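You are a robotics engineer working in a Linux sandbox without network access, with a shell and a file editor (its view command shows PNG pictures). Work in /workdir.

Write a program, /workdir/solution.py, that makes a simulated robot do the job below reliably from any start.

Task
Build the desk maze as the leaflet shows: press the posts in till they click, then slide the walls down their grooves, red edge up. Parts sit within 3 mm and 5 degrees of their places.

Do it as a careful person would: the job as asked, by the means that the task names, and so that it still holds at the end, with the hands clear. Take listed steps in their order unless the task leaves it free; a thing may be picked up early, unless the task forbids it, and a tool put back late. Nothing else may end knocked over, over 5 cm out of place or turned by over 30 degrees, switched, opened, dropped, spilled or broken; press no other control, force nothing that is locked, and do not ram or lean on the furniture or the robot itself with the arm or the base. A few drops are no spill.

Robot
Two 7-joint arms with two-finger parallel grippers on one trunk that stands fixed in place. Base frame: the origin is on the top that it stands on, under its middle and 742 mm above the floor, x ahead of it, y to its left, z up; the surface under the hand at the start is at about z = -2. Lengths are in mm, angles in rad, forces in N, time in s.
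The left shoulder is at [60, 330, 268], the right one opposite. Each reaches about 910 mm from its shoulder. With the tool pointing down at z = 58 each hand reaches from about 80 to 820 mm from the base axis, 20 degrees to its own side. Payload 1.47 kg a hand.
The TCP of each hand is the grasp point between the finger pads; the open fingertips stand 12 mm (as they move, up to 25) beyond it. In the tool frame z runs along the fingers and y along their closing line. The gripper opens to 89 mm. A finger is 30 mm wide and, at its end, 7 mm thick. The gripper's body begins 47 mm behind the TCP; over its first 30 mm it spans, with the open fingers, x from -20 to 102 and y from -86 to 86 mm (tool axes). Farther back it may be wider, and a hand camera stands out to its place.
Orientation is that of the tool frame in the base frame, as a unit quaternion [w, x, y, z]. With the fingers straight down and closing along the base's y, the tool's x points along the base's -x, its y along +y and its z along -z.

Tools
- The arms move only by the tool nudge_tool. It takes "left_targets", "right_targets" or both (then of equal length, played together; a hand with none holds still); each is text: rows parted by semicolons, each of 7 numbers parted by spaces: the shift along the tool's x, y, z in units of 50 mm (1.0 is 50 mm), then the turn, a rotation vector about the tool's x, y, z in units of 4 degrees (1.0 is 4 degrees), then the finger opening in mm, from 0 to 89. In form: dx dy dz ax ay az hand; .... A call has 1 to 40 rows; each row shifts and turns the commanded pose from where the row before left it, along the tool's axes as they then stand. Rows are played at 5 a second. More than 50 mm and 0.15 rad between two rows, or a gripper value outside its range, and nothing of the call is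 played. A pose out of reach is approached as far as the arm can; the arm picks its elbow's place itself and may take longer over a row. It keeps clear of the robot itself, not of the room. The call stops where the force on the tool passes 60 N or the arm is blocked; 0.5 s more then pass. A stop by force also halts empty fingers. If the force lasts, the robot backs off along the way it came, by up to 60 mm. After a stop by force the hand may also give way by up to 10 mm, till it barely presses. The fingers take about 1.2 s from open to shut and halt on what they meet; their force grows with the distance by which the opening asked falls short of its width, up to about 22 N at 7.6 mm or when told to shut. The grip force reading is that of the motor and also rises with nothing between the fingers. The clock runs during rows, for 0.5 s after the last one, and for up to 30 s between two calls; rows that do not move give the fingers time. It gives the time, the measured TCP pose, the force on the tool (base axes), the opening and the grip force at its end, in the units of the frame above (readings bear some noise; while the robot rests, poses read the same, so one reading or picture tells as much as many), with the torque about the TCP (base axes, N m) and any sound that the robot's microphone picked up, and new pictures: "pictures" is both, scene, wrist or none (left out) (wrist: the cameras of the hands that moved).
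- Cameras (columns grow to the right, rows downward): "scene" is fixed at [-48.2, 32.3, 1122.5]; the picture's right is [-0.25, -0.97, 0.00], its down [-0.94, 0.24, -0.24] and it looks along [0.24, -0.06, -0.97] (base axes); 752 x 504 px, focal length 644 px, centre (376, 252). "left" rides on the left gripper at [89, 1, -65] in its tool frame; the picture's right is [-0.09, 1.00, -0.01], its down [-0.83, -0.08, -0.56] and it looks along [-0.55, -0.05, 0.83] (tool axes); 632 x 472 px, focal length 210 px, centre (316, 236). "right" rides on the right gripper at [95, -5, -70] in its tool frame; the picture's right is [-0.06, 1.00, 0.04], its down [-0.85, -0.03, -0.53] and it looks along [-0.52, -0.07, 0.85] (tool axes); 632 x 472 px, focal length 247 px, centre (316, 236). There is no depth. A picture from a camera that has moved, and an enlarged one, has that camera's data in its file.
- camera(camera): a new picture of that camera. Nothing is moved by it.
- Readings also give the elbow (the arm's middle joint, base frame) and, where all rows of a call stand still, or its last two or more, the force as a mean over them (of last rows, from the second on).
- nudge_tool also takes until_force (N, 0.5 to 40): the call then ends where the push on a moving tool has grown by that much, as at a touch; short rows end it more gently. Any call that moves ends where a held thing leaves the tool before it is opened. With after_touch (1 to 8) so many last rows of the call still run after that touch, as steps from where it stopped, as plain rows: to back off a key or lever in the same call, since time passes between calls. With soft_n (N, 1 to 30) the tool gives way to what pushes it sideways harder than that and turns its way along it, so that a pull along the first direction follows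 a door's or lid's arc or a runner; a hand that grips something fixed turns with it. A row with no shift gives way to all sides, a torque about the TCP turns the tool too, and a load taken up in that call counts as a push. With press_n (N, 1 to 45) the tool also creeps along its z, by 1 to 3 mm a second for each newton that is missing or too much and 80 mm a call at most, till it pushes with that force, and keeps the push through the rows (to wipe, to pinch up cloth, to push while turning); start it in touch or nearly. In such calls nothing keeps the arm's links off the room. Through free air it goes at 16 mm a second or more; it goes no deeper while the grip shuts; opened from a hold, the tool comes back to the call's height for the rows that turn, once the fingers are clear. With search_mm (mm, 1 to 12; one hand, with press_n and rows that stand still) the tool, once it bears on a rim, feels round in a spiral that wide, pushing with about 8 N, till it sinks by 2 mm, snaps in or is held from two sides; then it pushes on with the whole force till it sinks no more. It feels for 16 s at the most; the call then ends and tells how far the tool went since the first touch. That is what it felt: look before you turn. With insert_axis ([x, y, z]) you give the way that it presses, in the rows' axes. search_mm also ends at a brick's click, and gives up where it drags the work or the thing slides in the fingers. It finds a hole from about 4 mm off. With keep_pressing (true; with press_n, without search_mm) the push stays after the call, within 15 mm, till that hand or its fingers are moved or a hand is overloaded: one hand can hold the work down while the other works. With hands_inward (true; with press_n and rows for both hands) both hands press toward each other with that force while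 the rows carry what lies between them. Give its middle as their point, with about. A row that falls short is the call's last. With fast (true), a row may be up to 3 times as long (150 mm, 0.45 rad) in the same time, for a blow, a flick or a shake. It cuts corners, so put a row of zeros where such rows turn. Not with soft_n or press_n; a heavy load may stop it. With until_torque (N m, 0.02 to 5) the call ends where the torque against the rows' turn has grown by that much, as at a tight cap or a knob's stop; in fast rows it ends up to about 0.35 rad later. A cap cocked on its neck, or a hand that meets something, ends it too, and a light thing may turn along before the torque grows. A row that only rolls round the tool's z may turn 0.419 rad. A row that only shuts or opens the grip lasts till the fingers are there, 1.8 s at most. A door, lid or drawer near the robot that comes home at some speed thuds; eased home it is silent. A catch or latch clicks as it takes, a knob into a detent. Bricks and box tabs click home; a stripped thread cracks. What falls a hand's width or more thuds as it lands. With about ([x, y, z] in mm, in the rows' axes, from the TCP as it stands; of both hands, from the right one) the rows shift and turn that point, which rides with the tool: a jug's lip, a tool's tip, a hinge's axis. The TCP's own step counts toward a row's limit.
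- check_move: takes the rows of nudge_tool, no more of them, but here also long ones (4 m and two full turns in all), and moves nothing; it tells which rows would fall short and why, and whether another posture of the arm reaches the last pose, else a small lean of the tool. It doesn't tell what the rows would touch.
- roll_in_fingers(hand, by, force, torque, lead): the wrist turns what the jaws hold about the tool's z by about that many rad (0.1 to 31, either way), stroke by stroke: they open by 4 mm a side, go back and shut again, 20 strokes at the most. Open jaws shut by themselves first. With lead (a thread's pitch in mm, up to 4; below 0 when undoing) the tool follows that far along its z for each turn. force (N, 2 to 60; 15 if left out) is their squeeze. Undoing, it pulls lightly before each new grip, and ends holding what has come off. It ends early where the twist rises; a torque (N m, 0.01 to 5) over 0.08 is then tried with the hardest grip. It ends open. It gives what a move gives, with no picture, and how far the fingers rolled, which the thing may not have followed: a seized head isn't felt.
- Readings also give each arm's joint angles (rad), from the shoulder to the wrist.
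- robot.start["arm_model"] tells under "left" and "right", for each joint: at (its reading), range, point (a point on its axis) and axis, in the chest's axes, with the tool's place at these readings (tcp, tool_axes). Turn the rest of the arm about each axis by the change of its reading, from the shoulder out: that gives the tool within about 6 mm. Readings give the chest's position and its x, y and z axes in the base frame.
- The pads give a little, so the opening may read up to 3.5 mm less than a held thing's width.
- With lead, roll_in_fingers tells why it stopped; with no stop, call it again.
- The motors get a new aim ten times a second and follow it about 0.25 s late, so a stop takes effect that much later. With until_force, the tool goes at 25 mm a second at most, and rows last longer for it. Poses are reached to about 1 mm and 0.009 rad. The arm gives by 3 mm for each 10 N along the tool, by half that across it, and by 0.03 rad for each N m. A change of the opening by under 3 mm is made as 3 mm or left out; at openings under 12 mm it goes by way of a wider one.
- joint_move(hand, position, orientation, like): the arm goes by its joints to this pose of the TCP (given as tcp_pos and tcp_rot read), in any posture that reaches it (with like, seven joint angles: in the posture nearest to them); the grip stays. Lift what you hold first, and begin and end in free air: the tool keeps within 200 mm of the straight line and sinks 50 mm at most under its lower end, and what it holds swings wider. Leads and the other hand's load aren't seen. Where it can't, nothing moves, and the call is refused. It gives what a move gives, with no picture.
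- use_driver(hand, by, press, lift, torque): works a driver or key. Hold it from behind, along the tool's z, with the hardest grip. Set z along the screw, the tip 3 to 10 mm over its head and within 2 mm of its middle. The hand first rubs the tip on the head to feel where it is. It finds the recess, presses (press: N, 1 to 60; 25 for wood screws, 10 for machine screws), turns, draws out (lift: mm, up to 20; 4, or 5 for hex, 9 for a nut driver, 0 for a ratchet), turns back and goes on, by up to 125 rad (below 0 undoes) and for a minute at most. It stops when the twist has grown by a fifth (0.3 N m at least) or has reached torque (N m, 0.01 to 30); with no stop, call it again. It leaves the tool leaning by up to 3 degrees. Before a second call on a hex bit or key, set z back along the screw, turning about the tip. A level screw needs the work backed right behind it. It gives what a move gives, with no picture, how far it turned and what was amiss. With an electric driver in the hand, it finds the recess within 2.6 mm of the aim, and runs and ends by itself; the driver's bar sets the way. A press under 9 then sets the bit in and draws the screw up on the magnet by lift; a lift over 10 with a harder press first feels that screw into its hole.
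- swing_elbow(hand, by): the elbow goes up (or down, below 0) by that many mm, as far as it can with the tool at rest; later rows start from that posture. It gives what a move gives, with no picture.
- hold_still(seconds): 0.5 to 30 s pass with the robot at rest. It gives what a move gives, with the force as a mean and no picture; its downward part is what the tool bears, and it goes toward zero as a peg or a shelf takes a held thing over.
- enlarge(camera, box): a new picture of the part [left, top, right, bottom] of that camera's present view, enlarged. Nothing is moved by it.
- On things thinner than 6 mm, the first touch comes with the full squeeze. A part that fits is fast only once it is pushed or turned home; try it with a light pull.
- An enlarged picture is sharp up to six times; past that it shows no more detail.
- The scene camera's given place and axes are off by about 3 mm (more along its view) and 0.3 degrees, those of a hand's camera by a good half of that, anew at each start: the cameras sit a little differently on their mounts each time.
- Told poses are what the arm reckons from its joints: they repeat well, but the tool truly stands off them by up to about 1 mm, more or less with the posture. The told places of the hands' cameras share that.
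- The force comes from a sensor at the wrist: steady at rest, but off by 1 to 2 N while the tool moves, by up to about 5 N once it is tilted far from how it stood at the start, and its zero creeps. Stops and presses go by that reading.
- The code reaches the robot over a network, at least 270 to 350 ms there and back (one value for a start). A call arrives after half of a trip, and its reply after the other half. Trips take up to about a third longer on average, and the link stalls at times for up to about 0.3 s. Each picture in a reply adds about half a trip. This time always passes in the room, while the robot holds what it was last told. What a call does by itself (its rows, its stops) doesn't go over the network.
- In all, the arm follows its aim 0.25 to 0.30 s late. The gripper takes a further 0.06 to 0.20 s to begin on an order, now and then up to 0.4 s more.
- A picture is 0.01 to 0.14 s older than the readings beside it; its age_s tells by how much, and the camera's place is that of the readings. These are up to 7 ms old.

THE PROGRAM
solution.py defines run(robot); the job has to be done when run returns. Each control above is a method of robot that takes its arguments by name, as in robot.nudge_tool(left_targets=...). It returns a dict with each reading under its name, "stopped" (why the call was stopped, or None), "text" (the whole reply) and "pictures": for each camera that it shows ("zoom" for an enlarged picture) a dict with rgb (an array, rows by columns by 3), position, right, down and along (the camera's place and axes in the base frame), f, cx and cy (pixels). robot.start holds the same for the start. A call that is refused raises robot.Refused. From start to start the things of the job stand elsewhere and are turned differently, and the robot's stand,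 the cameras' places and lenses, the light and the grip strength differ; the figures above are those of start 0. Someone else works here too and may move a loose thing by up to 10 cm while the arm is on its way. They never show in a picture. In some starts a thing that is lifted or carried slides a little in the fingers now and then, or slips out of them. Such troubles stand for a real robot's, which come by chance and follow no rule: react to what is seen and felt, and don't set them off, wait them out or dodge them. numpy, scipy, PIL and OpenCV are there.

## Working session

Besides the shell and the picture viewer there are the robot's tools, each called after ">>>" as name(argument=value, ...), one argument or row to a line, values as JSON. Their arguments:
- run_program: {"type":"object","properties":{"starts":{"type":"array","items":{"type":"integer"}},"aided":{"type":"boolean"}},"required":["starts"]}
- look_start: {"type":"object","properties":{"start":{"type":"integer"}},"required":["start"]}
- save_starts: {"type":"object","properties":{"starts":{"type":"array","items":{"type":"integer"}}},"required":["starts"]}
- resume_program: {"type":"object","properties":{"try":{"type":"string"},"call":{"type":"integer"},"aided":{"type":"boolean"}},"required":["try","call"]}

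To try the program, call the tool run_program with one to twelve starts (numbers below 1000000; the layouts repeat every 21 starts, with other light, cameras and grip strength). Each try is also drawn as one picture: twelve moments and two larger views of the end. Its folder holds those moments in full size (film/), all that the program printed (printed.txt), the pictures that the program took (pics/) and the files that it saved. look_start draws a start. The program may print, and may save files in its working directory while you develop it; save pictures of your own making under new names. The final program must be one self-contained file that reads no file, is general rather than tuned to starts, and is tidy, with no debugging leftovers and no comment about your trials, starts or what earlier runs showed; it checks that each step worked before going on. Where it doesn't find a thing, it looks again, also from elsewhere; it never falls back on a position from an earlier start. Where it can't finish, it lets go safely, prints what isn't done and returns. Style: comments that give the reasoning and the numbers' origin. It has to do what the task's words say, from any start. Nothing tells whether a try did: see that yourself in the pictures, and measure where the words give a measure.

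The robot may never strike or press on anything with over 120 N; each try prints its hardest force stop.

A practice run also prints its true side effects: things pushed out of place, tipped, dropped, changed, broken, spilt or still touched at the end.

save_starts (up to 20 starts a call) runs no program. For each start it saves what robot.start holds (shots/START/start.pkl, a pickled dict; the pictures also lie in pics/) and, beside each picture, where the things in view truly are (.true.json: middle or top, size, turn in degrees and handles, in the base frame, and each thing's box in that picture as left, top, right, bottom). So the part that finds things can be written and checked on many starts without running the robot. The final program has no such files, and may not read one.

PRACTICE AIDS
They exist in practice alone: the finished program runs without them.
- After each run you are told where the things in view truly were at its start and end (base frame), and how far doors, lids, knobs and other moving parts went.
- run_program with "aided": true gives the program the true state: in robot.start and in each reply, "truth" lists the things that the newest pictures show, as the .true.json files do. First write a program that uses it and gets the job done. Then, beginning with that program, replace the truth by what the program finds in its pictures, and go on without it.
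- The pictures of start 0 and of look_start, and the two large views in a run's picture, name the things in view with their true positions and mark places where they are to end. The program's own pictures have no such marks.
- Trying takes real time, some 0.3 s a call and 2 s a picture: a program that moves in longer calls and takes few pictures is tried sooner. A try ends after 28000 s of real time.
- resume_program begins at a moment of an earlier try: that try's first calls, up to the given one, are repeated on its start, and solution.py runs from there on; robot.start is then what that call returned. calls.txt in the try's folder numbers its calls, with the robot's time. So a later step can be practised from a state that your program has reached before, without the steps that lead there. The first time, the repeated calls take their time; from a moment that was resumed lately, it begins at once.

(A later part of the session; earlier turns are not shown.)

```bash
cd /workdir && ls -la . src dev runs | head -100 && cat src/p1_base.py src/p2_view.py
```

```text
.:
total 48
drwxr-xr-x 10 agent agent 4096 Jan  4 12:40 .
drwxr-xr-x 22 root  root  4096 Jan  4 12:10 ..
drwxr-xr-x  2 agent agent 4096 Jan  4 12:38 data
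drwxr-xr-x  2 agent agent 4096 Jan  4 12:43 dev
drwxr-xr-x  2 agent agent 4096 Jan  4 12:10 pics
drwxr-xr-x 29 agent agent 4096 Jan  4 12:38 runs
drwxr-xr-x 42 agent agent 4096 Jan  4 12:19 shots
-rw-r--r--  1 agent agent 6075 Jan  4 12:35 solution.py
drwxr-xr-x  2 agent agent 4096 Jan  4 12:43 src
drwxr-xr-x  3 agent agent 4096 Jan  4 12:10 start0
drwxr-xr-x  2 agent agent 4096 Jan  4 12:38 view

dev:
total 60
drwxr-xr-x  2 agent agent 4096 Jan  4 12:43 .
drwxr-xr-x 10 agent agent 4096 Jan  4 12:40 ..
-rw-r--r--  1 agent agent 2842 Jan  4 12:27 base0.py
-rw-r--r--  1 agent agent 1366 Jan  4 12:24 e1.py
-rw-r--r--  1 agent agent 1657 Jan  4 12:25 e2.py
-rw-r--r--  1 agent agent 3362 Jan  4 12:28 e3.py
-rw-r--r--  1 agent agent 1295 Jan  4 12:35 e4.py
-rw-r--r--  1 agent agent 2037 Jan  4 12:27 kin0.py
-rw-r--r--  1 agent agent 1826 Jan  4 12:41 lib.py
-rw-r--r--  1 agent agent  539 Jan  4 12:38 m2.py
-rw-r--r--  1 agent agent  603 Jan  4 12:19 mont.py
-rw-r--r--  1 agent agent  633 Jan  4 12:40 t1.py
-rw-r--r--  1 agent agent 1299 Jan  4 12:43 t2.py
-rw-r--r--  1 agent agent  586 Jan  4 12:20 tile.py
-rw-r--r--  1 agent agent  892 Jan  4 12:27 util.py

runs:
total 116
drwxr-xr-x 29 agent agent 4096 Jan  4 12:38 .
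drwxr-xr-x 10 agent agent 4096 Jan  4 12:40 ..
drwxr-xr-x  3 agent agent 4096 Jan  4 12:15 002_start1
drwxr-xr-x  4 agent agent 4096 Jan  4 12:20 004_start9
drwxr-xr-x  4 agent agent 4096 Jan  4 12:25 005_start9
drwxr-xr-x  4 agent agent 4096 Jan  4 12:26 006_start9
drwxr-xr-x  4 agent agent 4096 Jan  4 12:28 007_start9
drwxr-xr-x  4 agent agent 4096 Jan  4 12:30 008_start9
drwxr-xr-x  4 agent agent 4096 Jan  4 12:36 009_start21
drwxr-xr-x  4 agent agent 4096 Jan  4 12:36 009_start22
drwxr-xr-x  4 agent agent 4096 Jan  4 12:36 009_start23
drwxr-xr-x  4 agent agent 4096 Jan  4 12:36 009_start24
drwxr-xr-x  4 agent agent 4096 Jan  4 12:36 009_start25
drwxr-xr-x  4 agent agent 4096 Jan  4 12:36 009_start26
drwxr-xr-x  4 agent agent 4096 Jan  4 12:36 009_start27
drwxr-xr-x  4 agent agent 4096 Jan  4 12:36 009_start28
drwxr-xr-x  4 agent agent 4096 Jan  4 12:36 009_start29
drwxr-xr-x  4 agent agent 4096 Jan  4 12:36 009_start30
drwxr-xr-x  4 agent agent 4096 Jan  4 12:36 009_start31
drwxr-xr-x  4 agent agent 4096 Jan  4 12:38 010_start32
drwxr-xr-x  4 agent agent 4096 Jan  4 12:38 010_start33
drwxr-xr-x  4 agent agent 4096 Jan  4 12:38 010_start34
drwxr-xr-x  4 agent agent 4096 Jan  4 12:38 010_start35
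drwxr-xr-x  4 agent agent 4096 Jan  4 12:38 010_start36
drwxr-xr-x  4 agent agent 4096 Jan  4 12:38 010_start37
drwxr-xr-x  4 agent agent 4096 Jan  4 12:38 010_start38
drwxr-xr-x  4 agent agent 4096 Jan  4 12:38 010_start39
drwxr-xr-x  4 agent agent 4096 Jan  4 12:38 010_start40
drwxr-xr-x  4 agent agent 4096 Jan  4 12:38 010_start41

src:
total 44
drwxr-xr-x  2 agent agent 4096 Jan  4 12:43 .
drwxr-xr-x 10 agent agent 4096 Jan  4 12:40 ..
-rw-r--r--  1 agent agent 4187 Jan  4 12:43 p1_base.py
-rw-r--r--  1 agent agent 5352 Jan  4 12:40 p2_view.py
-rw-r--r--  1 agent agent 5079 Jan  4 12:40 p3_board.py
-rw-r--r--  1 agent agent 8899 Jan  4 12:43 p4_parts.py
"""Build the desk maze: eight posts into their sockets, then the walls into the grooves.

The hand cameras find the board, the leaflet and the loose parts. Posts lie flat, so
one hand picks a post up and the other takes it by its red end and presses it in.
Walls stand red edge up and go straight from the table into their grooves. Every part
is looked at before it is gripped, in the hand, and again where it has been put.

Units are mm, rad, N and s. Poses are 4 x 4 matrices in the base frame.
"""
import itertools

import cv2
import numpy as np
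from scipy import ndimage
from scipy.optimize import least_squares
from scipy.spatial.transform import Rotation

HANDS = ("left", "right")
SIDE = {"left": 1, "right": -1}
OTHER = {"left": "right", "right": "left"}
UP = np.array([0.0, 0.0, 1.0])
DEG = np.pi / 180

# The kit at scale 1, as measured in enlarged pictures. The real kit is a few percent
# larger or smaller as a whole; its scale is taken from the pitch of the sockets.
PITCH = 96.0
WIDTH = 12.0        # of posts and of walls
HEIGHT = 36.0       # of walls, and of posts without their peg
PEG = 8.0           # length of the peg
CORE = 6.0          # width of the peg, which is the post's core between its grooves
GROOVE = 4.6
CAP = 0.6           # thickness of the red layer
WALL_BODY = 82.4
WALL_LENGTH = 88.4  # with both tongues
TONGUE = 3.6
BOARD_THICK = 16.0
BOARD_RIM = 12.0    # from the outer sockets to the board's edge
LABEL = 60.0        # side of the START and GOAL squares

# Nodes of the grid are (column, row), seen as on the leaflet: START lies in the cell
# at the front left, GOAL in that at the back right. The corner posts come fitted.
NODES = [(i, j) for j in range(3) for i in range(4)]
CORNERS = [(0, 0), (3, 0), (0, 2), (3, 2)]
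SOCKETS = [node for node in NODES if node not in CORNERS]
EDGES = [(a, b) for a, b in itertools.combinations(NODES, 2)
         if abs(a[0] - b[0]) + abs(a[1] - b[1]) == 1]


class Trouble(Exception):
    """A step has not worked; whoever catches this looks afresh and tries again."""


# --------------------------------------------------------------------------- geometry

def unit(v):
    return v / np.maximum(np.linalg.norm(v, axis=-1, keepdims=True), 1e-12)


def rotation(vector):
    return cv2.Rodrigues(np.asarray(vector, float))[0]


def rotation_vector(matrix):
    return Rotation.from_matrix(matrix[:3, :3]).as_rotvec()


def pose(position=(0, 0, 0), axes=np.eye(3)):
    result = np.eye(4)
    result[:3, :3], result[:3, 3] = axes, position
    return result


def shift(x=0.0, y=0.0, z=0.0):
    return pose((x, y, z))


def turn(x=0.0, y=0.0, z=0.0):
    return pose(axes=rotation((x, y, z)))


def inverse(frame):
    return pose(-frame[:3, 3] @ frame[:3, :3], frame[:3, :3].T)


def apply(frame, points):
    return np.asarray(points, float) @ frame[:3, :3].T + frame[:3, 3]


def bearing(vector):
    return np.arctan2(vector[1], vector[0])


def wrap(angle, period=2 * np.pi):
    return (angle + period / 2) % period - period / 2


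def apart(a, b):
    """Level distance between the origins of two poses."""
    return np.linalg.norm(a[:2, 3] - b[:2, 3])


def downward(position, heading, lean=0.0):
    """Tool pose with the fingers down and the camera behind them, facing `heading`.

    A positive lean swings the fingertips toward the camera's side.
    """
    return shift(*position) @ turn(z=heading) @ turn(y=np.pi + lean)


def box(x, y, z):
    """A box as [low corner, high corner]; a number is a centred size, a pair a range."""
    return np.array([(-v / 2, v / 2) if np.isscalar(v) else sorted(v) for v in (x, y, z)], float).T


def corners(bounds):
    return np.array(list(itertools.product(*bounds.T)))


def box_distance(points, bounds):
    """Signed distance of points from a box, negative inside."""
    out = np.maximum(bounds[0] - points, points - bounds[1])
    return np.linalg.norm(np.maximum(out, 0), axis=-1) + np.minimum(out.max(-1), 0)


def fingertip(opening):
    """How far the fingertips stand beyond the TCP.

    The fingers ride on 55 mm links: 12 mm when wide open, 25 mm when nearly shut.
    """
    return np.sqrt(55.0 ** 2 - (opening / 2 - 9) ** 2) - 29.9


# --------------------------------------------------------------------------- pictures

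class View:
    """A picture with its camera. `offset` and `mount` mend the camera's told pose."""

    def __init__(self, picture, offset=np.eye(4), mount=np.eye(4)):
        axes = np.column_stack([picture[k] for k in ("right", "down", "along")])
        self.told = pose(picture["position"], Rotation.from_matrix(axes).as_matrix())
        self.frame = offset @ self.told @ mount
        self.rgb = np.asarray(picture["rgb"], np.float32)
        self.f = picture["f"]
        self.centre = np.array([picture["cx"], picture["cy"]]) - 0.5  # as array indices
        self.hand = self.tool = None
        self.screens = []  # (pose, box) of the fingers, which hide what is behind them

    @property
    def eye(self):
        return self.frame[:3, 3]

    def project(self, points):
        local = apply(inverse(self.frame), points)
        return self.centre + self.f * local[..., :2] / np.maximum(local[..., 2:], 1.0)

    def on_level(self, pixels, z):
        """Where the rays through these pixels meet the level plane at height z."""
        flat = (np.asarray(pixels, float) - self.centre) / self.f
        rays = flat @ self.frame[:3, :2].T + self.frame[:3, 2]
        return self.eye + rays * (z - self.eye[2]) / np.minimum(rays[..., 2:], -1e-3)

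    def pixels_per_mm(self, point):
        return self.f / max(apply(inverse(self.frame), point)[2], 1.0)

    def hidden(self, points, solids):
        """Which points have one of the solids, (pose, box), between them and the camera."""
        result = np.zeros(len(points), bool)
        for frame, bounds in solids:
            start = apply(inverse(frame), points)
            way = apply(inverse(frame), self.eye) - start + 1e-9
            a, b = (bounds[0] + 0.03 - start) / way, (bounds[1] - 0.03 - start) / way
            enter, leave = np.minimum(a, b).max(1), np.maximum(a, b).min(1)
            result |= (enter < leave) & (leave > 0) & (enter < 1)
        return result

    def shows(self, points, solids=(), border=3):
        points = np.atleast_2d(points)
        pixels = self.project(points)
        size = np.array(self.rgb.shape[1::-1])
        inside = ((pixels >= border) & (pixels < size - 1 - border)).all(1)
        return inside & ~self.hidden(points, [*self.screens, *solids])

    def flattened(self, plane, half, step):
        """The picture as it lies on the x-y plane of a pose, `half` to either side.

        Columns run along x and rows along y, `step` mm apart. Also returns the
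        function that takes (column, row) back to the base frame.
        """
        count = np.round(np.broadcast_to(half, 2) / step).astype(int)
        corner = plane @ shift(*(-count * step))
        local = (inverse(self.frame) @ corner)[:3]
        lens = np.array([[self.f, 0, self.centre[0]], [0, self.f, self.centre[1]], [0, 0, 1]])
        warp = lens @ (local[:, [0, 1, 3]] * [step, step, 1])
        columns, rows = (2 * count + 1).tolist()
        image = cv2.warpPerspective(self.rgb, warp, (columns, rows), borderMode=cv2.BORDER_REPLICATE,
                                    flags=cv2.INTER_LINEAR | cv2.WARP_INVERSE_MAP)
        return image, lambda cell: apply(corner, [cell[0] * step, cell[1] * step, 0])


# Colours are judged by ratios, which shade and exposure leave alone. The 12 grey levels
# added below the line keep the grain of dark places from counting as colour.

def redness(rgb):
    """About 0.7 for the kit's red; orange is marked down by its excess of green over blue."""
    r, g, b = np.moveaxis(rgb, -1, 0)
    return (r - g - np.maximum(g - b, 0)) / (r + 12)


def yellowness(rgb):
    r, g, b = np.moveaxis(rgb, -1, 0)
    return (np.minimum(r, g) - b) / (np.maximum(r, g) + 12)


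def greenness(rgb):
    r, g, b = np.moveaxis(rgb, -1, 0)
    return (g - (r + b) / 2) / (g + 12)


def patches(view, mask, z):
    """The mask's blobs as rectangles on the level z: (pose, length, width, fill, pixels)."""
    count, labels, stats, _ = cv2.connectedComponentsWithStats(mask.astype(np.uint8))
    for k in range(1, count):
        left, top, width, height, area = stats[k]
        if area < 20:
            continue
        blob = (labels[top:top + height, left:left + width] == k).astype(np.uint8)
        outline = cv2.findContours(blob, cv2.RETR_EXTERNAL, cv2.CHAIN_APPROX_NONE)[0][0]
        points = view.on_level(outline[:, 0] + [left, top], z)[:, :2].astype(np.float32)
        (x, y), (a, b), angle = cv2.minAreaRect(points)
        fill = cv2.contourArea(points) / max(a * b, 1e-6)
        if a < b:
            a, b, angle = b, a, angle + 90
        grain = 0.7 / view.pixels_per_mm([x, y, z])  # the outline runs through pixel centres
        colours = view.rgb[top:top + height, left:left + width][blob > 0]
        yield shift(x, y, z) @ turn(z=angle * DEG), a + grain, b + grain, fill, colours


def peak(score):
    """(column, row) of the highest score, refined by parabolas, and that score."""
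    row, column = np.add(np.unravel_index(score[1:-1, 1:-1].argmax(), np.subtract(score.shape, 2)), 1)
    lines = score[row, column - 1:column + 2], score[row - 1:row + 2, column]
    finer = [np.clip((a - c) / min(2 * (a - 2 * b + c), -1e-9), -1, 1) for a, b, c in lines]
    return np.array([column, row]) + finer, score[row, column]
```

```bash
cd /workdir && cat src/p3_board.py src/p4_parts.py
```

```text
# -------------------------------------------------------------------------- the board

class Board:
    """The socket grid: its origin is the middle of the top face, x runs along the rows."""

    def __init__(self, x, y, z, yaw, scale):
        self.numbers = np.array([x, y, z, yaw, scale])
        self.frame = shift(x, y, z) @ turn(z=yaw)
        self.z, self.yaw, self.scale = z, yaw, scale
        self.table = z - BOARD_THICK * scale

    def at(self, node, height=0.0):
        """Pose of a node, or of a place between nodes, `height` (at scale 1) over the board."""
        local = np.array([(node[0] - 1.5) * PITCH, (node[1] - 1) * PITCH, height])
        return self.frame @ shift(*(local * self.scale))


def find_board(view, z):
    """A first estimate from the START and GOAL squares, which show at every stage."""
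    smooth = cv2.GaussianBlur(view.rgb, (0, 0), 0.8)

    def squares(colour):
        return [(frame, (a + b) / 2) for level in (0.15, 0.25, 0.35)
                for frame, a, b, fill, _ in patches(view, colour(smooth) > level, z)
                if 0.75 * LABEL < b <= a < 1.3 * LABEL and a < 1.2 * b and fill > 0.8]

    best, least = None, 0.25
    for (start, a), (goal, b) in itertools.product(squares(greenness), squares(yellowness)):
        way = (goal - start)[:3, 3]  # two cells along and one back
        scale = np.linalg.norm(way) / (PITCH * np.sqrt(5))
        if not 0.8 < scale < 1.2:
            continue
        yaw = bearing(way) - np.arctan(0.5)
        misfit = sum(abs(wrap(bearing(f[:, 0]) - yaw, np.pi / 2)) + abs(side / scale / LABEL - 1)
                     for f, side in ((start, a), (goal, b)))
        if misfit < least:
            best, least = Board(*((start + goal)[:3, 3] / 2), yaw, scale), misfit
    return best


def find_mark(view, board, node, filled, reach=7.0):
    """Centre of a socket's white rim or, if filled, of its post's red top; None if unseen."""
    plane = board.at(node, HEIGHT - CAP / 2 if filled else 0.0)
    step = 0.2 * board.scale
    image, to_base = view.flattened(plane, (9 + reach) * board.scale, step)
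    x, y = np.abs(np.mgrid[-45:46, -45:46]) * 0.2
    outer, inner = np.maximum(x, y), np.minimum(x, y)
    if filled:  # the core and the four ribs make five red squares
        pattern = (outer <= CORE / 2) | ((inner >= CORE / 2) & (outer <= WIDTH / 2))
        image = np.clip(redness(image), 0.15, 0.6)
    else:
        pattern = (outer > CORE / 2 + 0.3) & (outer <= WIDTH / 2)
        image = np.sqrt(image.mean(2))
    blur = max(0.7 / view.pixels_per_mm(plane[:3, 3]) / step, 1.0)
    pattern = cv2.GaussianBlur(pattern.astype(np.float32), (0, 0), blur)
    cell, score = peak(cv2.matchTemplate(image, pattern, cv2.TM_CCOEFF_NORMED))
    place = to_base(cell + 45)
    whole = view.shows(place + corners(box(WIDTH + 3, WIDTH + 3, 0)) @ plane[:3, :3].T).all()
    return place if score > 0.72 and whole else None


def calibrate(views, board, touched):
    """Fit the board, the cameras' mounting errors and the arms' offsets to the sockets.

    Each hand's views face opposite ways, so a level error of its camera's mount shows
    as a disagreement between them. A height error does not; `touched`, the board's
    height as felt by each hand, settles that. What the two arms still disagree by is
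    split between them. Returns the board and, for each hand, (offset, mount).
    """
    z = np.mean(list(touched.values()))
    sights = []
    for view in views:
        guess = find_board(view, z) or board
        places = [(node, find_mark(view, guess, node, False)) for node in SOCKETS]
        seen = [(view, node, view.project(place)) for node, place in places if place is not None]
        if len(seen) < 4:
            raise Trouble("too few sockets are to be seen")
        sights += seen

    def corrections(x):
        middle = shift(x[0], x[1], z)
        return {hand: (middle @ shift(*(SIDE[hand] * x[16:18]), z - touched[hand])
                       @ turn(z=SIDE[hand] * x[18]) @ inverse(middle),
                       pose(x[k:k + 3], rotation(x[k + 3:k + 6])))
                for hand, k in zip(HANDS, (4, 10))}

    # The mounts are told to about 2 mm and 0.2 degrees, the arms to 1 mm; a sighting is good to 0.1 mm.
    spread = np.r_[np.tile(np.repeat([2.0, 0.2 * DEG], 3), 2), 1.0, 1.0, 0.2 * DEG]

    def misfit(x):
        grid, mend = Board(x[0], x[1], z, x[2], x[3]), corrections(x)
        for view in views:
            view.frame = mend[view.hand][0] @ view.told @ mend[view.hand][1]
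        errors = [(view.on_level(pixel, z) - grid.at(node)[:3, 3])[:2] for view, node, pixel in sights]
        return np.r_[np.ravel(errors) / 0.1, x[4:] / spread]

    first = np.r_[board.numbers[[0, 1, 3, 4]], np.zeros(len(spread))]
    x = least_squares(misfit, first, loss="soft_l1", f_scale=2.0, x_scale="jac").x
    calibrate.rms = 0.1*np.sqrt(np.mean(misfit(x)[:-len(spread)]**2))
    if np.median(np.abs(misfit(x))) > 4:
        raise Trouble("the views of the board disagree")
    return Board(x[0], x[1], z, x[2], x[3]), corrections(x)


# -------------------------------------------------------------------------- the parts

class Shape:
    """A part as white and red boxes, with points along their edges for fitting.

    The origin is the middle of the part's body and z points to its red face.
    """

    def __init__(self, kind, white, red, scale, spacing):
        self.kind = kind
        self.boxes = [scale * b for b in (*white, *red)]
        self.bounds = np.array([np.min(self.boxes, (0, 1)), np.max(self.boxes, (0, 1))])
        rows = []
        for k, bounds in enumerate(self.boxes):
            for along, a, b in itertools.product(range(3), (0, 1), (0, 1)):
                u, v = (along + 1) % 3, (along + 2) % 3
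                low, high = bounds[:, along]
                gap = spacing / 2 if high - low < 15 else spacing  # short edges fix the ends
                count = int((high - low) / gap) if high - low > 1 else 0
                for t in (np.arange(count) + 1) / (count + 1):
                    point = np.zeros(3)
                    point[[along, u, v]] = low + t * (high - low), bounds[a, u], bounds[b, v]
                    faces = (2 * a - 1) * np.eye(3)[u], (2 * b - 1) * np.eye(3)[v]
                    rows.append((point, np.eye(3)[along], faces, k >= len(white)))
        self.points, self.tangents, self.faces, self.red = (np.array(c) for c in zip(*rows))

    def outline(self, view, frame, solids=()):
        """The edge points that bound the part's boxes in this view, with their outward normals."""
        sight = apply(inverse(frame), view.eye) - self.points
        facing = np.einsum("nkd,nd->nk", self.faces, sight) > 0
        chosen = np.flatnonzero(facing[:, 0] != facing[:, 1])
        own = [(frame, b) for b in self.boxes]
        chosen = chosen[view.shows(apply(frame, self.points[chosen]), [*own, *solids], border=6)]
        points = self.points[chosen]
        out = unit(np.cross(self.tangents[chosen], sight[chosen]))
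        out *= np.sign(np.sum(out * self.faces[chosen].sum(1), 1))[:, None]
        # An edge with more of the part's own white behind it has no contrast to rely on.
        beyond = apply(frame, points + 0.4 * out - 100 * unit(sight[chosen]))
        keep = self.red[chosen] | ~view.hidden(beyond, own)
        chosen, points, out = chosen[keep], points[keep], out[keep]
        pixels = view.project(apply(frame, points))
        run = unit(view.project(apply(frame, points + 0.1 * self.tangents[chosen])) - pixels)
        away = view.project(apply(frame, points + 0.1 * out)) - pixels
        return points, unit(away - run * np.sum(away * run, 1, keepdims=True)), self.red[chosen]


def post_shape(scale):
    top, half = HEIGHT / 2, WIDTH / 2
    signs = list(itertools.product((-1, 1), repeat=2))
    ribs = [box((a * GROOVE / 2, a * half), (b * GROOVE / 2, b * half), (-top, top - CAP)) for a, b in signs]
    # The peg's last 2.5 mm taper to half its width.
    core = [box(CORE, CORE, (2.5 - top - PEG, top - CAP)), box(CORE / 2, CORE / 2, (-top - PEG, 0.9 - top - PEG))]
    caps = [box((a * CORE / 2, a * half), (b * CORE / 2, b * half), (top - CAP, top)) for a, b in signs]
    return Shape("post", ribs + core, caps + [box(CORE, CORE, (top - CAP, top))], scale, 1.2)


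def wall_shape(scale):
    top = HEIGHT / 2
    white = [box(WALL_BODY, WIDTH, (-top, top - CAP)), box(WALL_LENGTH, TONGUE, (-top, top - CAP))]
    return Shape("wall", white, [box(WALL_BODY, WIDTH, (top - CAP, top))], scale, 2.0)


def nudged(frame, axes, change):
    """`frame` shifted along and turned about `axes` by the six numbers of `change`."""
    return pose(frame[:3, 3] + axes @ change[:3], rotation(axes @ change[3:]) @ frame[:3, :3])


def fit_part(view, shape, guess, axes, spread, solids=(), red_only=False):
    """Lay a part's outline on the picture's edges.

    `spread` says how far the part may be from `guess` along and about `axes`. A grid
    search over that range is followed by least squares on the edges found nearby.
    Returns the pose and the share of the outline that has an edge under it.
    """
    density = view.pixels_per_mm(guess[:3, 3])
    spread = np.asarray(spread, float)
    # White parts stand out best in the red channel, as the mat is green and the board black.
    layers = np.log(view.rgb[..., 0] + 8), 2 * np.clip(redness(view.rgb), 0.1, 0.9)

    def contrast(blurred, pixels, normals, red, gap):
        sides = []
        for spot in (pixels - gap * normals, pixels + gap * normals):
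            white_value, red_value = (cv2.remap(layer, spot.astype(np.float32), None, cv2.INTER_LINEAR,
                                                borderMode=cv2.BORDER_REPLICATE) for layer in blurred)
            sides.append(np.where(red, red_value, white_value))
        return sides[0] - sides[1]

    def outline(frame):
        points, normals, red = shape.outline(view, frame, solids)
        return (points[red], normals[red], red[red]) if red_only else (points, normals, red)

    points, normals, red = outline(guess)
    if len(points) < 15:
        return guess, 0.0
    grain = np.repeat([0.9, 1.2 / np.abs(shape.bounds).max()], 3)  # moves an edge by about 1 mm
    grid = np.array(list(itertools.product(*(g * np.arange(-(s // g), s // g + 1) for s, g in zip(spread, grain)))))
    blurred = [cv2.GaussianBlur(layer, (0, 0), max(0.3 * density, 0.7)) for layer in layers]
    pixels = np.array([view.project(apply(nudged(guess, axes, g), points)) for g in grid])
    score = np.tanh(contrast(blurred, pixels, normals, red, max(0.6 * density, 1)) / 0.4).mean(1)
    change = grid[np.argmax(score - 0.02 * np.sum((grid / spread) ** 2, 1))]

    blurred = [cv2.GaussianBlur(layer, (0, 0), 0.9) for layer in layers]
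    for reach in (1.6, 1.2, 0.8, 0.6, 0.6):
        frame = nudged(guess, axes, change)
        points, normals, red = outline(frame)
        if len(points) < 15:
            return guess, 0.0
        pixels = view.project(apply(frame, points))
        offsets = np.linspace(-1, 1, 41) * max(reach * density, 2)
        slope = contrast(blurred, pixels + offsets[:, None, None] * normals, normals, red, 1.5)
        crest = np.maximum(slope - 0.75 * slope.max(0), 1e-9)
        found = offsets @ crest / crest.sum(0)
        good = (slope.max(0) > 0.07) & (np.abs(found) < 0.85 * offsets[-1])

        def misfit(x):
            moved = view.project(apply(nudged(guess, axes, x), points)) - pixels
            across = (np.sum(moved * normals, 1) - found)[good] / density / 0.15
            return np.r_[np.sign(across) * np.sqrt(np.log1p(across ** 2)), 2 * x / spread]

        change = least_squares(misfit, change, x_scale=spread, max_nfev=15).x
    close = good & (np.abs(found) < max(0.4 * density, 1))
    return nudged(guess, axes, change), close.mean()


def spot_walls(view, level, scale):
    """Poses of walls that stand on `level`, found by their red tops."""
    red = redness(cv2.GaussianBlur(view.rgb, (0, 0), 0.6))
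    found = []
    for frame, length, width, fill, colours in patches(view, red > 0.4, level + HEIGHT * scale):
        if (abs(length / scale - WALL_BODY) < 9 and 7 < width / scale < 19 and fill > 0.6
                and np.median(redness(colours)) > 0.5):
            found.append(frame @ shift(z=-HEIGHT / 2 * scale))
    return found


def spot_bars(view, centre, half, length, width):
    """Bright bars of this size on the level of `centre`: [(pose, contrast)], x along the bar.

    A bar counts by the least of its contrasts to the strips along both sides and
    across both ends, so longer or broader white things do not answer.
    """
    step = 1.5
    image, to_base = view.flattened(shift(*centre), half, step)
    image = np.log(image[..., 0] + 8) - 3 * np.maximum(redness(image) - 0.3, 0) * 0
    size = int((length / 2 + 16) / step)
    y, x = np.mgrid[-size:size + 1, -size:size + 1] * step
    angles = np.arange(18) * 10 * DEG
    scores = []
    for angle in angles:
        along, across = x * np.cos(angle) + y * np.sin(angle), y * np.cos(angle) - x * np.sin(angle)

        def mean(a0, a1, c0, c1, layer=image):
            area = ((along >= a0) & (along <= a1) & (across >= c0) & (across <= c1)).astype(np.float32)
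            return cv2.filter2D(layer, -1, area / area.sum(), borderType=cv2.BORDER_REPLICATE)

        a, c = length / 2, width / 2
        inside = np.minimum(mean(2 - a, 0, 1 - c, c - 1), mean(0, a - 2, 1 - c, c - 1))
        around = np.sort([mean(-a, a, c + 5, c + 10), mean(-a, a, -c - 10, -c - 5),
                          mean(a + 8, a + 14, -c, c), mean(-a - 14, -a - 8, -c, c)], 0)
        scores.append(inside - 0.6 * around[3] - 0.4 * around[2])
    best, which = np.max(scores, 0), np.argmax(scores, 0)
    tops = (best == ndimage.maximum_filter(best, int(length / 2 / step) | 1)) & (best > 0.2)
    return [(pose(to_base((c, r))) @ turn(z=angles[which[r, c]]), best[r, c]) for r, c in np.argwhere(tops)]
```

```bash
cd /workdir && cat dev/lib.py dev/base0.py dev/kin0.py dev/e3.py
```

```text
import glob,pickle,sys,time,json
for _f in sorted(glob.glob('/workdir/src/p*.py')): exec(compile(open(_f).read(),_f,'exec'))
np.set_printoptions(precision=2,suppress=True,linewidth=170)
def data(s):
    L=pickle.load(open(f'/workdir/data/s{s}.pkl','rb')); V={}
    for k,p in L.items():
        if isinstance(p,dict):
            v=View(p); v.hand=k.split('_')[0]; v.tool=pose(*p['tcp']); V[k]=v
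            v.screens=[(v.tool,b) for b in finger_boxes(89)] if 'finger_boxes' in globals() else [(v.tool,box(32,(s*43,s*62),(-50,13))) for s in(1,-1)]
    return L,V
def calib(s):
    L,V=data(s); z=np.mean([L[h+'_touch'][0][2] for h in HANDS])-fingertip(30)
    b=find_board(V['right_p1'],z) or find_board(V['left_p1'],z) or find_board(V['left_v1'],z)
    vs=[V[h+k] for h in HANDS for k in('_c0','_c180')]
    b,c=calibrate(vs,b,{h:L[h+'_touch'][0][2]-fingertip(30) if s!=36 else 7.5 for h in HANDS}); r=getattr(calibrate,'rms',0)
    for v in V.values(): v.frame=c[v.hand][0]@v.told@c[v.hand][1]
    return L,V,b,c,r
def loadpic(f,c=np.eye(4)):
    f=f[:-4] if f.endswith('.png') else f
    p=json.load(open(f+'.json')); p['rgb']=cv2.imread(f+'.png')[:,:,::-1]; return View(p,np.eye(4),c)
def tile(ims,cols,out):
    h=max(i.shape[0] for i in ims); w=max(i.shape[1] for i in ims)
    ims=[cv2.copyMakeBorder(np.ascontiguousarray(np.clip(i,0,255).astype(np.uint8)[:,:,::-1]),0,h-i.shape[0],0,w-i.shape[1],0) for i in ims]
    while len(ims)%cols: ims.append(ims[0]*0)
    cv2.imwrite(out,np.vstack([np.hstack(ims[k:k+cols]) for k in range(0,len(ims),cols)]))
def rayv(v,uv):
    f=(np.array(uv,float)-v.centre)/v.f; return unit(v.frame[:3,:2]@f+v.frame[:3,2])
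def tri(*obs):
    A=np.zeros((3,3));b=np.zeros(3)
    for v,uv in obs:
        d=rayv(v,uv);M=np.eye(3)-np.outer(d,d);A+=M;b+=M@v.eye
    return np.linalg.solve(A,b)
import numpy as np, cv2, pickle, time
from scipy.spatial.transform import Rotation as Rot
def qmat(q): return Rot.from_quat([q[1],q[2],q[3],q[0]]).as_matrix()
def quat(R):
    x,y,z,w=Rot.from_matrix(R).as_quat(); return [float(w),float(x),float(y),float(z)]
def down(yaw,tilt=0.0):
    c,s=np.cos(yaw),np.sin(yaw)
    return np.array([[-c,-s,0],[-s,c,0],[0,0,-1.]])@Rot.from_rotvec([0,tilt,0]).as_matrix()
def extra(r):
    for l in r['text'].split('\n'):
        if not l.startswith(('left_','right_','t:','chest','left joints allow','right joints allow')): print('   >>',l)
class B:
    def __init__(s,robot):
        s.r=robot; s.last=robot.start; s.cmd={h:s.pose(h) for h in ('left','right')}; s.grip={h:float(np.clip(s.last[h+'_grip_width'],0,89)) for h in('left','right')}
    def pose(s,h): return np.array(s.last[h+'_tcp_pos'],float),qmat(s.last[h+'_tcp_rot'])
    def rows(s,h,p,R,n,g):
        p0,R0=s.cmd[h]; rv=Rot.from_matrix(R0.T@R).as_rotvec()/n; d=(np.array(p)-p0)/n; out=[]
        for i in range(n):
            out.append(' '.join('%.5f'%v for v in [*(R0.T@d/50),*(rv/np.radians(4)),g])); R0=R0@Rot.from_rotvec(rv).as_matrix()
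        return out
    def n(s,h,p,R,step):
        p0,R0=s.cmd[h]; return int(max(1,np.ceil(np.linalg.norm(np.array(p)-p0)/step),np.ceil(Rot.from_matrix(R0.T@R).magnitude()/0.13)))
    def go(s,h,p,R,g=None,step=40,rest=0,quiet=False,**k):
        if g is not None: s.grip[h]=g
        rows=s.rows(h,p,R,s.n(h,p,R,step),s.grip[h])+['0 0 0 0 0 0 %.1f'%s.grip[h]]*rest
        t=time.time()
        s.last=s.r.nudge_tool(**{h+'_targets':';'.join(rows)},**k)
        p1,R1=s.pose(h); s.cmd[h]=(p1,R1) if s.last['stopped'] or 'press_n' in k else (np.array(p,float),R)
        extra(s.last)
        if not quiet: print('go',h,np.round(p,1),'err',np.round(p1-p,2),np.round(Rot.from_matrix(R1@R.T).as_rotvec(),4),'F',s.last[h+'_ft_force'],'w',s.last[h+'_grip_width'],'q',s.last[h+'_joint angles'],s.last['stopped'],'t',s.last['t'],flush=True)
        return s.last
    def check(s,h,p,R):
        return s.r.check_move(**{h+'_targets':';'.join(s.rows(h,p,R,s.n(h,p,R,45),s.grip[h]))})
    def fingers(s,h,g,n=3):
        s.grip[h]=g; s.last=s.r.nudge_tool(**{h+'_targets':';'.join(['0 0 0 0 0 0 %.1f'%g]*n)})
        print('fingers',h,g,s.last[h+'_grip_width'],s.last[h+'_grip_force'],s.last[h+'_ft_force'],s.last['stopped'],s.last['t']); return s.last
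    def pic(s,c): return s.r.camera(camera=c)['pictures'][c]
    def zoom(s,c,box): return s.r.enlarge(camera=c,box=[int(round(v)) for v in box])['pictures']['zoom']
def proj(p,X):
    d=np.asarray(X,float)-p['position']; z=d@p['along']
    return np.stack([p['cx']+p['f']*(d@p['right'])/z,p['cy']+p['f']*(d@p['down'])/z],-1)
def zbox(uv,k,W=632,H=472):
    w,h=W/k,H/k; l=np.clip(uv[0]-w/2,0,W-w); t=np.clip(uv[1]-h/2,0,H-h); return [l,t,l+w,t+h]
def rotm(axis,a):
    x,y,z=axis; K=np.array([[0,-z,y],[z,0,-x],[-y,x,0]]); return np.eye(3)+np.sin(a)*K+(1-np.cos(a))*K@K
class Kin:
    def __init__(s,start,h):
        m=start['arm_model'][h]; o=np.array(start['chest position']); C=np.array(start['chest axes']).T
        s.at=np.array(m['at']); s.lo,s.hi=np.array(m['range']).T
        s.pt=np.array(m['point'])@C.T+o; s.ax=np.array(m['axis'])@C.T; s.ax/=np.linalg.norm(s.ax,axis=1)[:,None]
        s.tcp=C@m['tcp']+o; s.R=Rot.from_matrix(C@np.array(m['tool_axes']).T).as_matrix()
    def fk(s,q):
        R=np.eye(3); t=np.zeros(3); P=[];A=[]
        for i in range(7):
            P.append(R@s.pt[i]+t); A.append(R@s.ax[i])
            M=rotm(s.ax[i],q[i]-s.at[i]); t=t+R@(s.pt[i]-M@s.pt[i]); R=R@M
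        return R@s.tcp+t,R@s.R,np.array(P),np.array(A)
    def ik(s,p,R,q):
        q=np.array(q,float); fr=[0,1,3,4,5,6]
        for it in range(60):
            p1,R1,P,A=s.fk(q); e=np.r_[(p-p1)/300,cv2.Rodrigues(R@R1.T)[0].ravel()]
            if np.abs(e).max()<1e-4:
                q[[0,4,6]]=(q[[0,4,6]]+np.pi)%(2*np.pi)-np.pi
                return q
            J=np.vstack([np.cross(A,p1-P).T/300,A.T])[:,fr]
            d=np.linalg.solve(J.T@J+1e-4*np.eye(6),J.T@e); q[fr]+=d*min(1,0.5/np.abs(d).max())
        return None
    def sols(s,p,R,j3=0,n=30):
        rng=np.random.default_rng(0); out=[]
        for i in range(n):
            q=rng.uniform(s.lo,s.hi); q[2]=j3; q[1]=0; q[3]=2; q[0]=s.ax[0][2]*np.arctan2(p[1]-s.pt[0][1],p[0]-s.pt[0][0])
            q=s.ik(np.array(p,float),R,q)
            if q is not None and (q>s.lo).all() and (q<s.hi).all() and all(np.abs(q-o).max()>.01 for o in out): out.append(q)
        return sorted(out,key=lambda q:abs(q[4]))
def jm(b,h,p,R,j3=0):
    k=Kin(b.r.start,h); q=k.sols(p,R,j3,10)[0]
    b.last=b.r.joint_move(hand=h,position=[float(v) for v in p],orientation=quat(R),like=[float(v) for v in q])
    b.cmd[h]=(np.array(p,float),R)
    print('jm',h,np.round(q,2),b.last[h+'_joint angles'],b.last['stopped'],b.last['t'])
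def ray(p,uv):
    uv=np.asarray(uv,float); return (uv[...,:1]-p['cx'])/p['f']*p['right']+(uv[...,1:]-p['cy'])/p['f']*p['down']+p['along']
def tri(obs):
    A=np.zeros((3,3));b=np.zeros(3)
    for p,uv in obs:
        d=ray(p,uv);d/=np.linalg.norm(d);M=np.eye(3)-np.outer(d,d);A+=M;b+=M@p['position']
    return np.linalg.solve(A,b)
def tr(r,near):
    for t in r.get('truth',[]):
        if np.hypot(t['centre'][0]-near[0],t['centre'][1]-near[1])<60: print('   TRUE',t)
def run(robot):
    b=B(robot); D=np.radians
    # outline of the right gripper
    jm(b,'right',[350,-100,150],down(np.pi))
    jm(b,'left',[350,170,290],down(-np.pi/2,-1.0))
    b.pic('left'); b.zoom('left',[158,100,474,336])
    jm(b,'right',[350,-100,150],down(np.pi/2))
    b.zoom('left',[158,100,474,336]); b.fingers('right',36); b.zoom('left',[158,100,474,336]); b.pic('left')
    a=D(165); u=np.array([np.cos(a),np.sin(a),0]); c=np.array([462,249,-6.])+16*u
    jm(b,'left',c+[0,0,170],down(a))
    S=np.array([356,66,4.]); obs=[]
    for y in(np.pi/2,-np.pi/2):
        jm(b,'right',S+[0,0,110],down(y)); b.go('right',S+[0,0,75],down(y))
        p=b.pic('right'); z=b.zoom('right',zbox(proj(p,S),6))
        g=z['rgb'].min(2); m=(g>0.5*(np.median(g)+np.percentile(g,99.8))).astype(np.uint8)
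        cs,_=cv2.findContours(m,0,1); cc=max(cs,key=cv2.contourArea); M=cv2.moments(cc); obs.append((z,[M['m10']/M['m00']+.5,M['m01']/M['m00']+.5]))
    S=tri(obs); print('socket',S)
    b.go('left',c+[0,0,60],down(a),g=36)
    b.go('left',c+[0,0,20],down(a),step=3,until_force=3)
    p,_=b.pose('left'); zt=p[2]; print('touch z',zt)
    jm(b,'left',c+[0,0,90],down(a))
    b.go('left',[c[0],c[1],zt+10],down(a)); b.go('left',[c[0],c[1],zt+2.0],down(a),step=4)
    b.fingers('left',0); tr(b.last,c)
    b.go('left',c+[0,0,170],down(a))
    p=b.pic('left'); b.zoom('left',zbox(proj(p,b.cmd['left'][0]+[0,0,-19]),3))
    H=np.array([330,0,150.]); RA=down(np.pi/2,D(45)); RB=down(np.pi/2,-D(45)); print(RA,RB)
    # H = top of the post
    jm(b,'right',H-RB[:,2]*70,RB)
    jm(b,'left',H-RA@[16+19,0,20],RA)
    r=b.go('right',H-RB[:,2]*40,RB,pictures='both'); tr(r,H)
    print(b.check('right',H-RB[:,2]*9,RB)['text'])
    b.go('right',H-RB[:,2]*9,RB,step=6)
    p=b.pic('scene'); b.zoom('scene',zbox(proj(p,H),4,752,504))
    b.fingers('right',0); b.fingers('left',36)
    b.go('left',b.cmd['left'][0]-RA[:,2]*60,RA)
    p=b.pic('right'); b.zoom('right',zbox(proj(p,H+RB[:,2]*22),6))
    jm(b,'left',[350,330,250],down(-np.pi/2))
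    jm(b,'right',S+[0,0,130],down(np.pi/2))
    r=b.go('right',S+[0,0,62],down(np.pi/2),pictures='wrist'); tr(r,S); b.zoom('right',zbox(proj(r['pictures']['right'],S+[0,0,25]),5))
    r=b.go('right',S+[0,0,35],down(np.pi/2),step=2,until_force=6,pictures='wrist'); tr(r,S); b.zoom('right',zbox(proj(r['pictures']['right'],S+[0,0,20]),5))
    r=b.go('right',*b.cmd['right'],rest=10,press_n=30,search_mm=4,pictures='wrist'); tr(r,S); b.zoom('right',zbox(proj(r['pictures']['right'],S+[0,0,20]),5))
    print(r.keys())
    b.fingers('right',36); r=b.go('right',S+[0,0,90],down(np.pi/2),pictures='wrist'); tr(r,S)
    b.fingers('right',0)
    r=b.go('right',S+[0,0,40],down(np.pi/2),step=3,until_force=40,pictures='wrist'); tr(r,S)
    r=b.go('right',S+[0,0,90],down(np.pi/2),pictures='wrist'); tr(r,S);b.zoom('right',zbox(proj(r['pictures']['right'],S+[0,0,20]),5))
```

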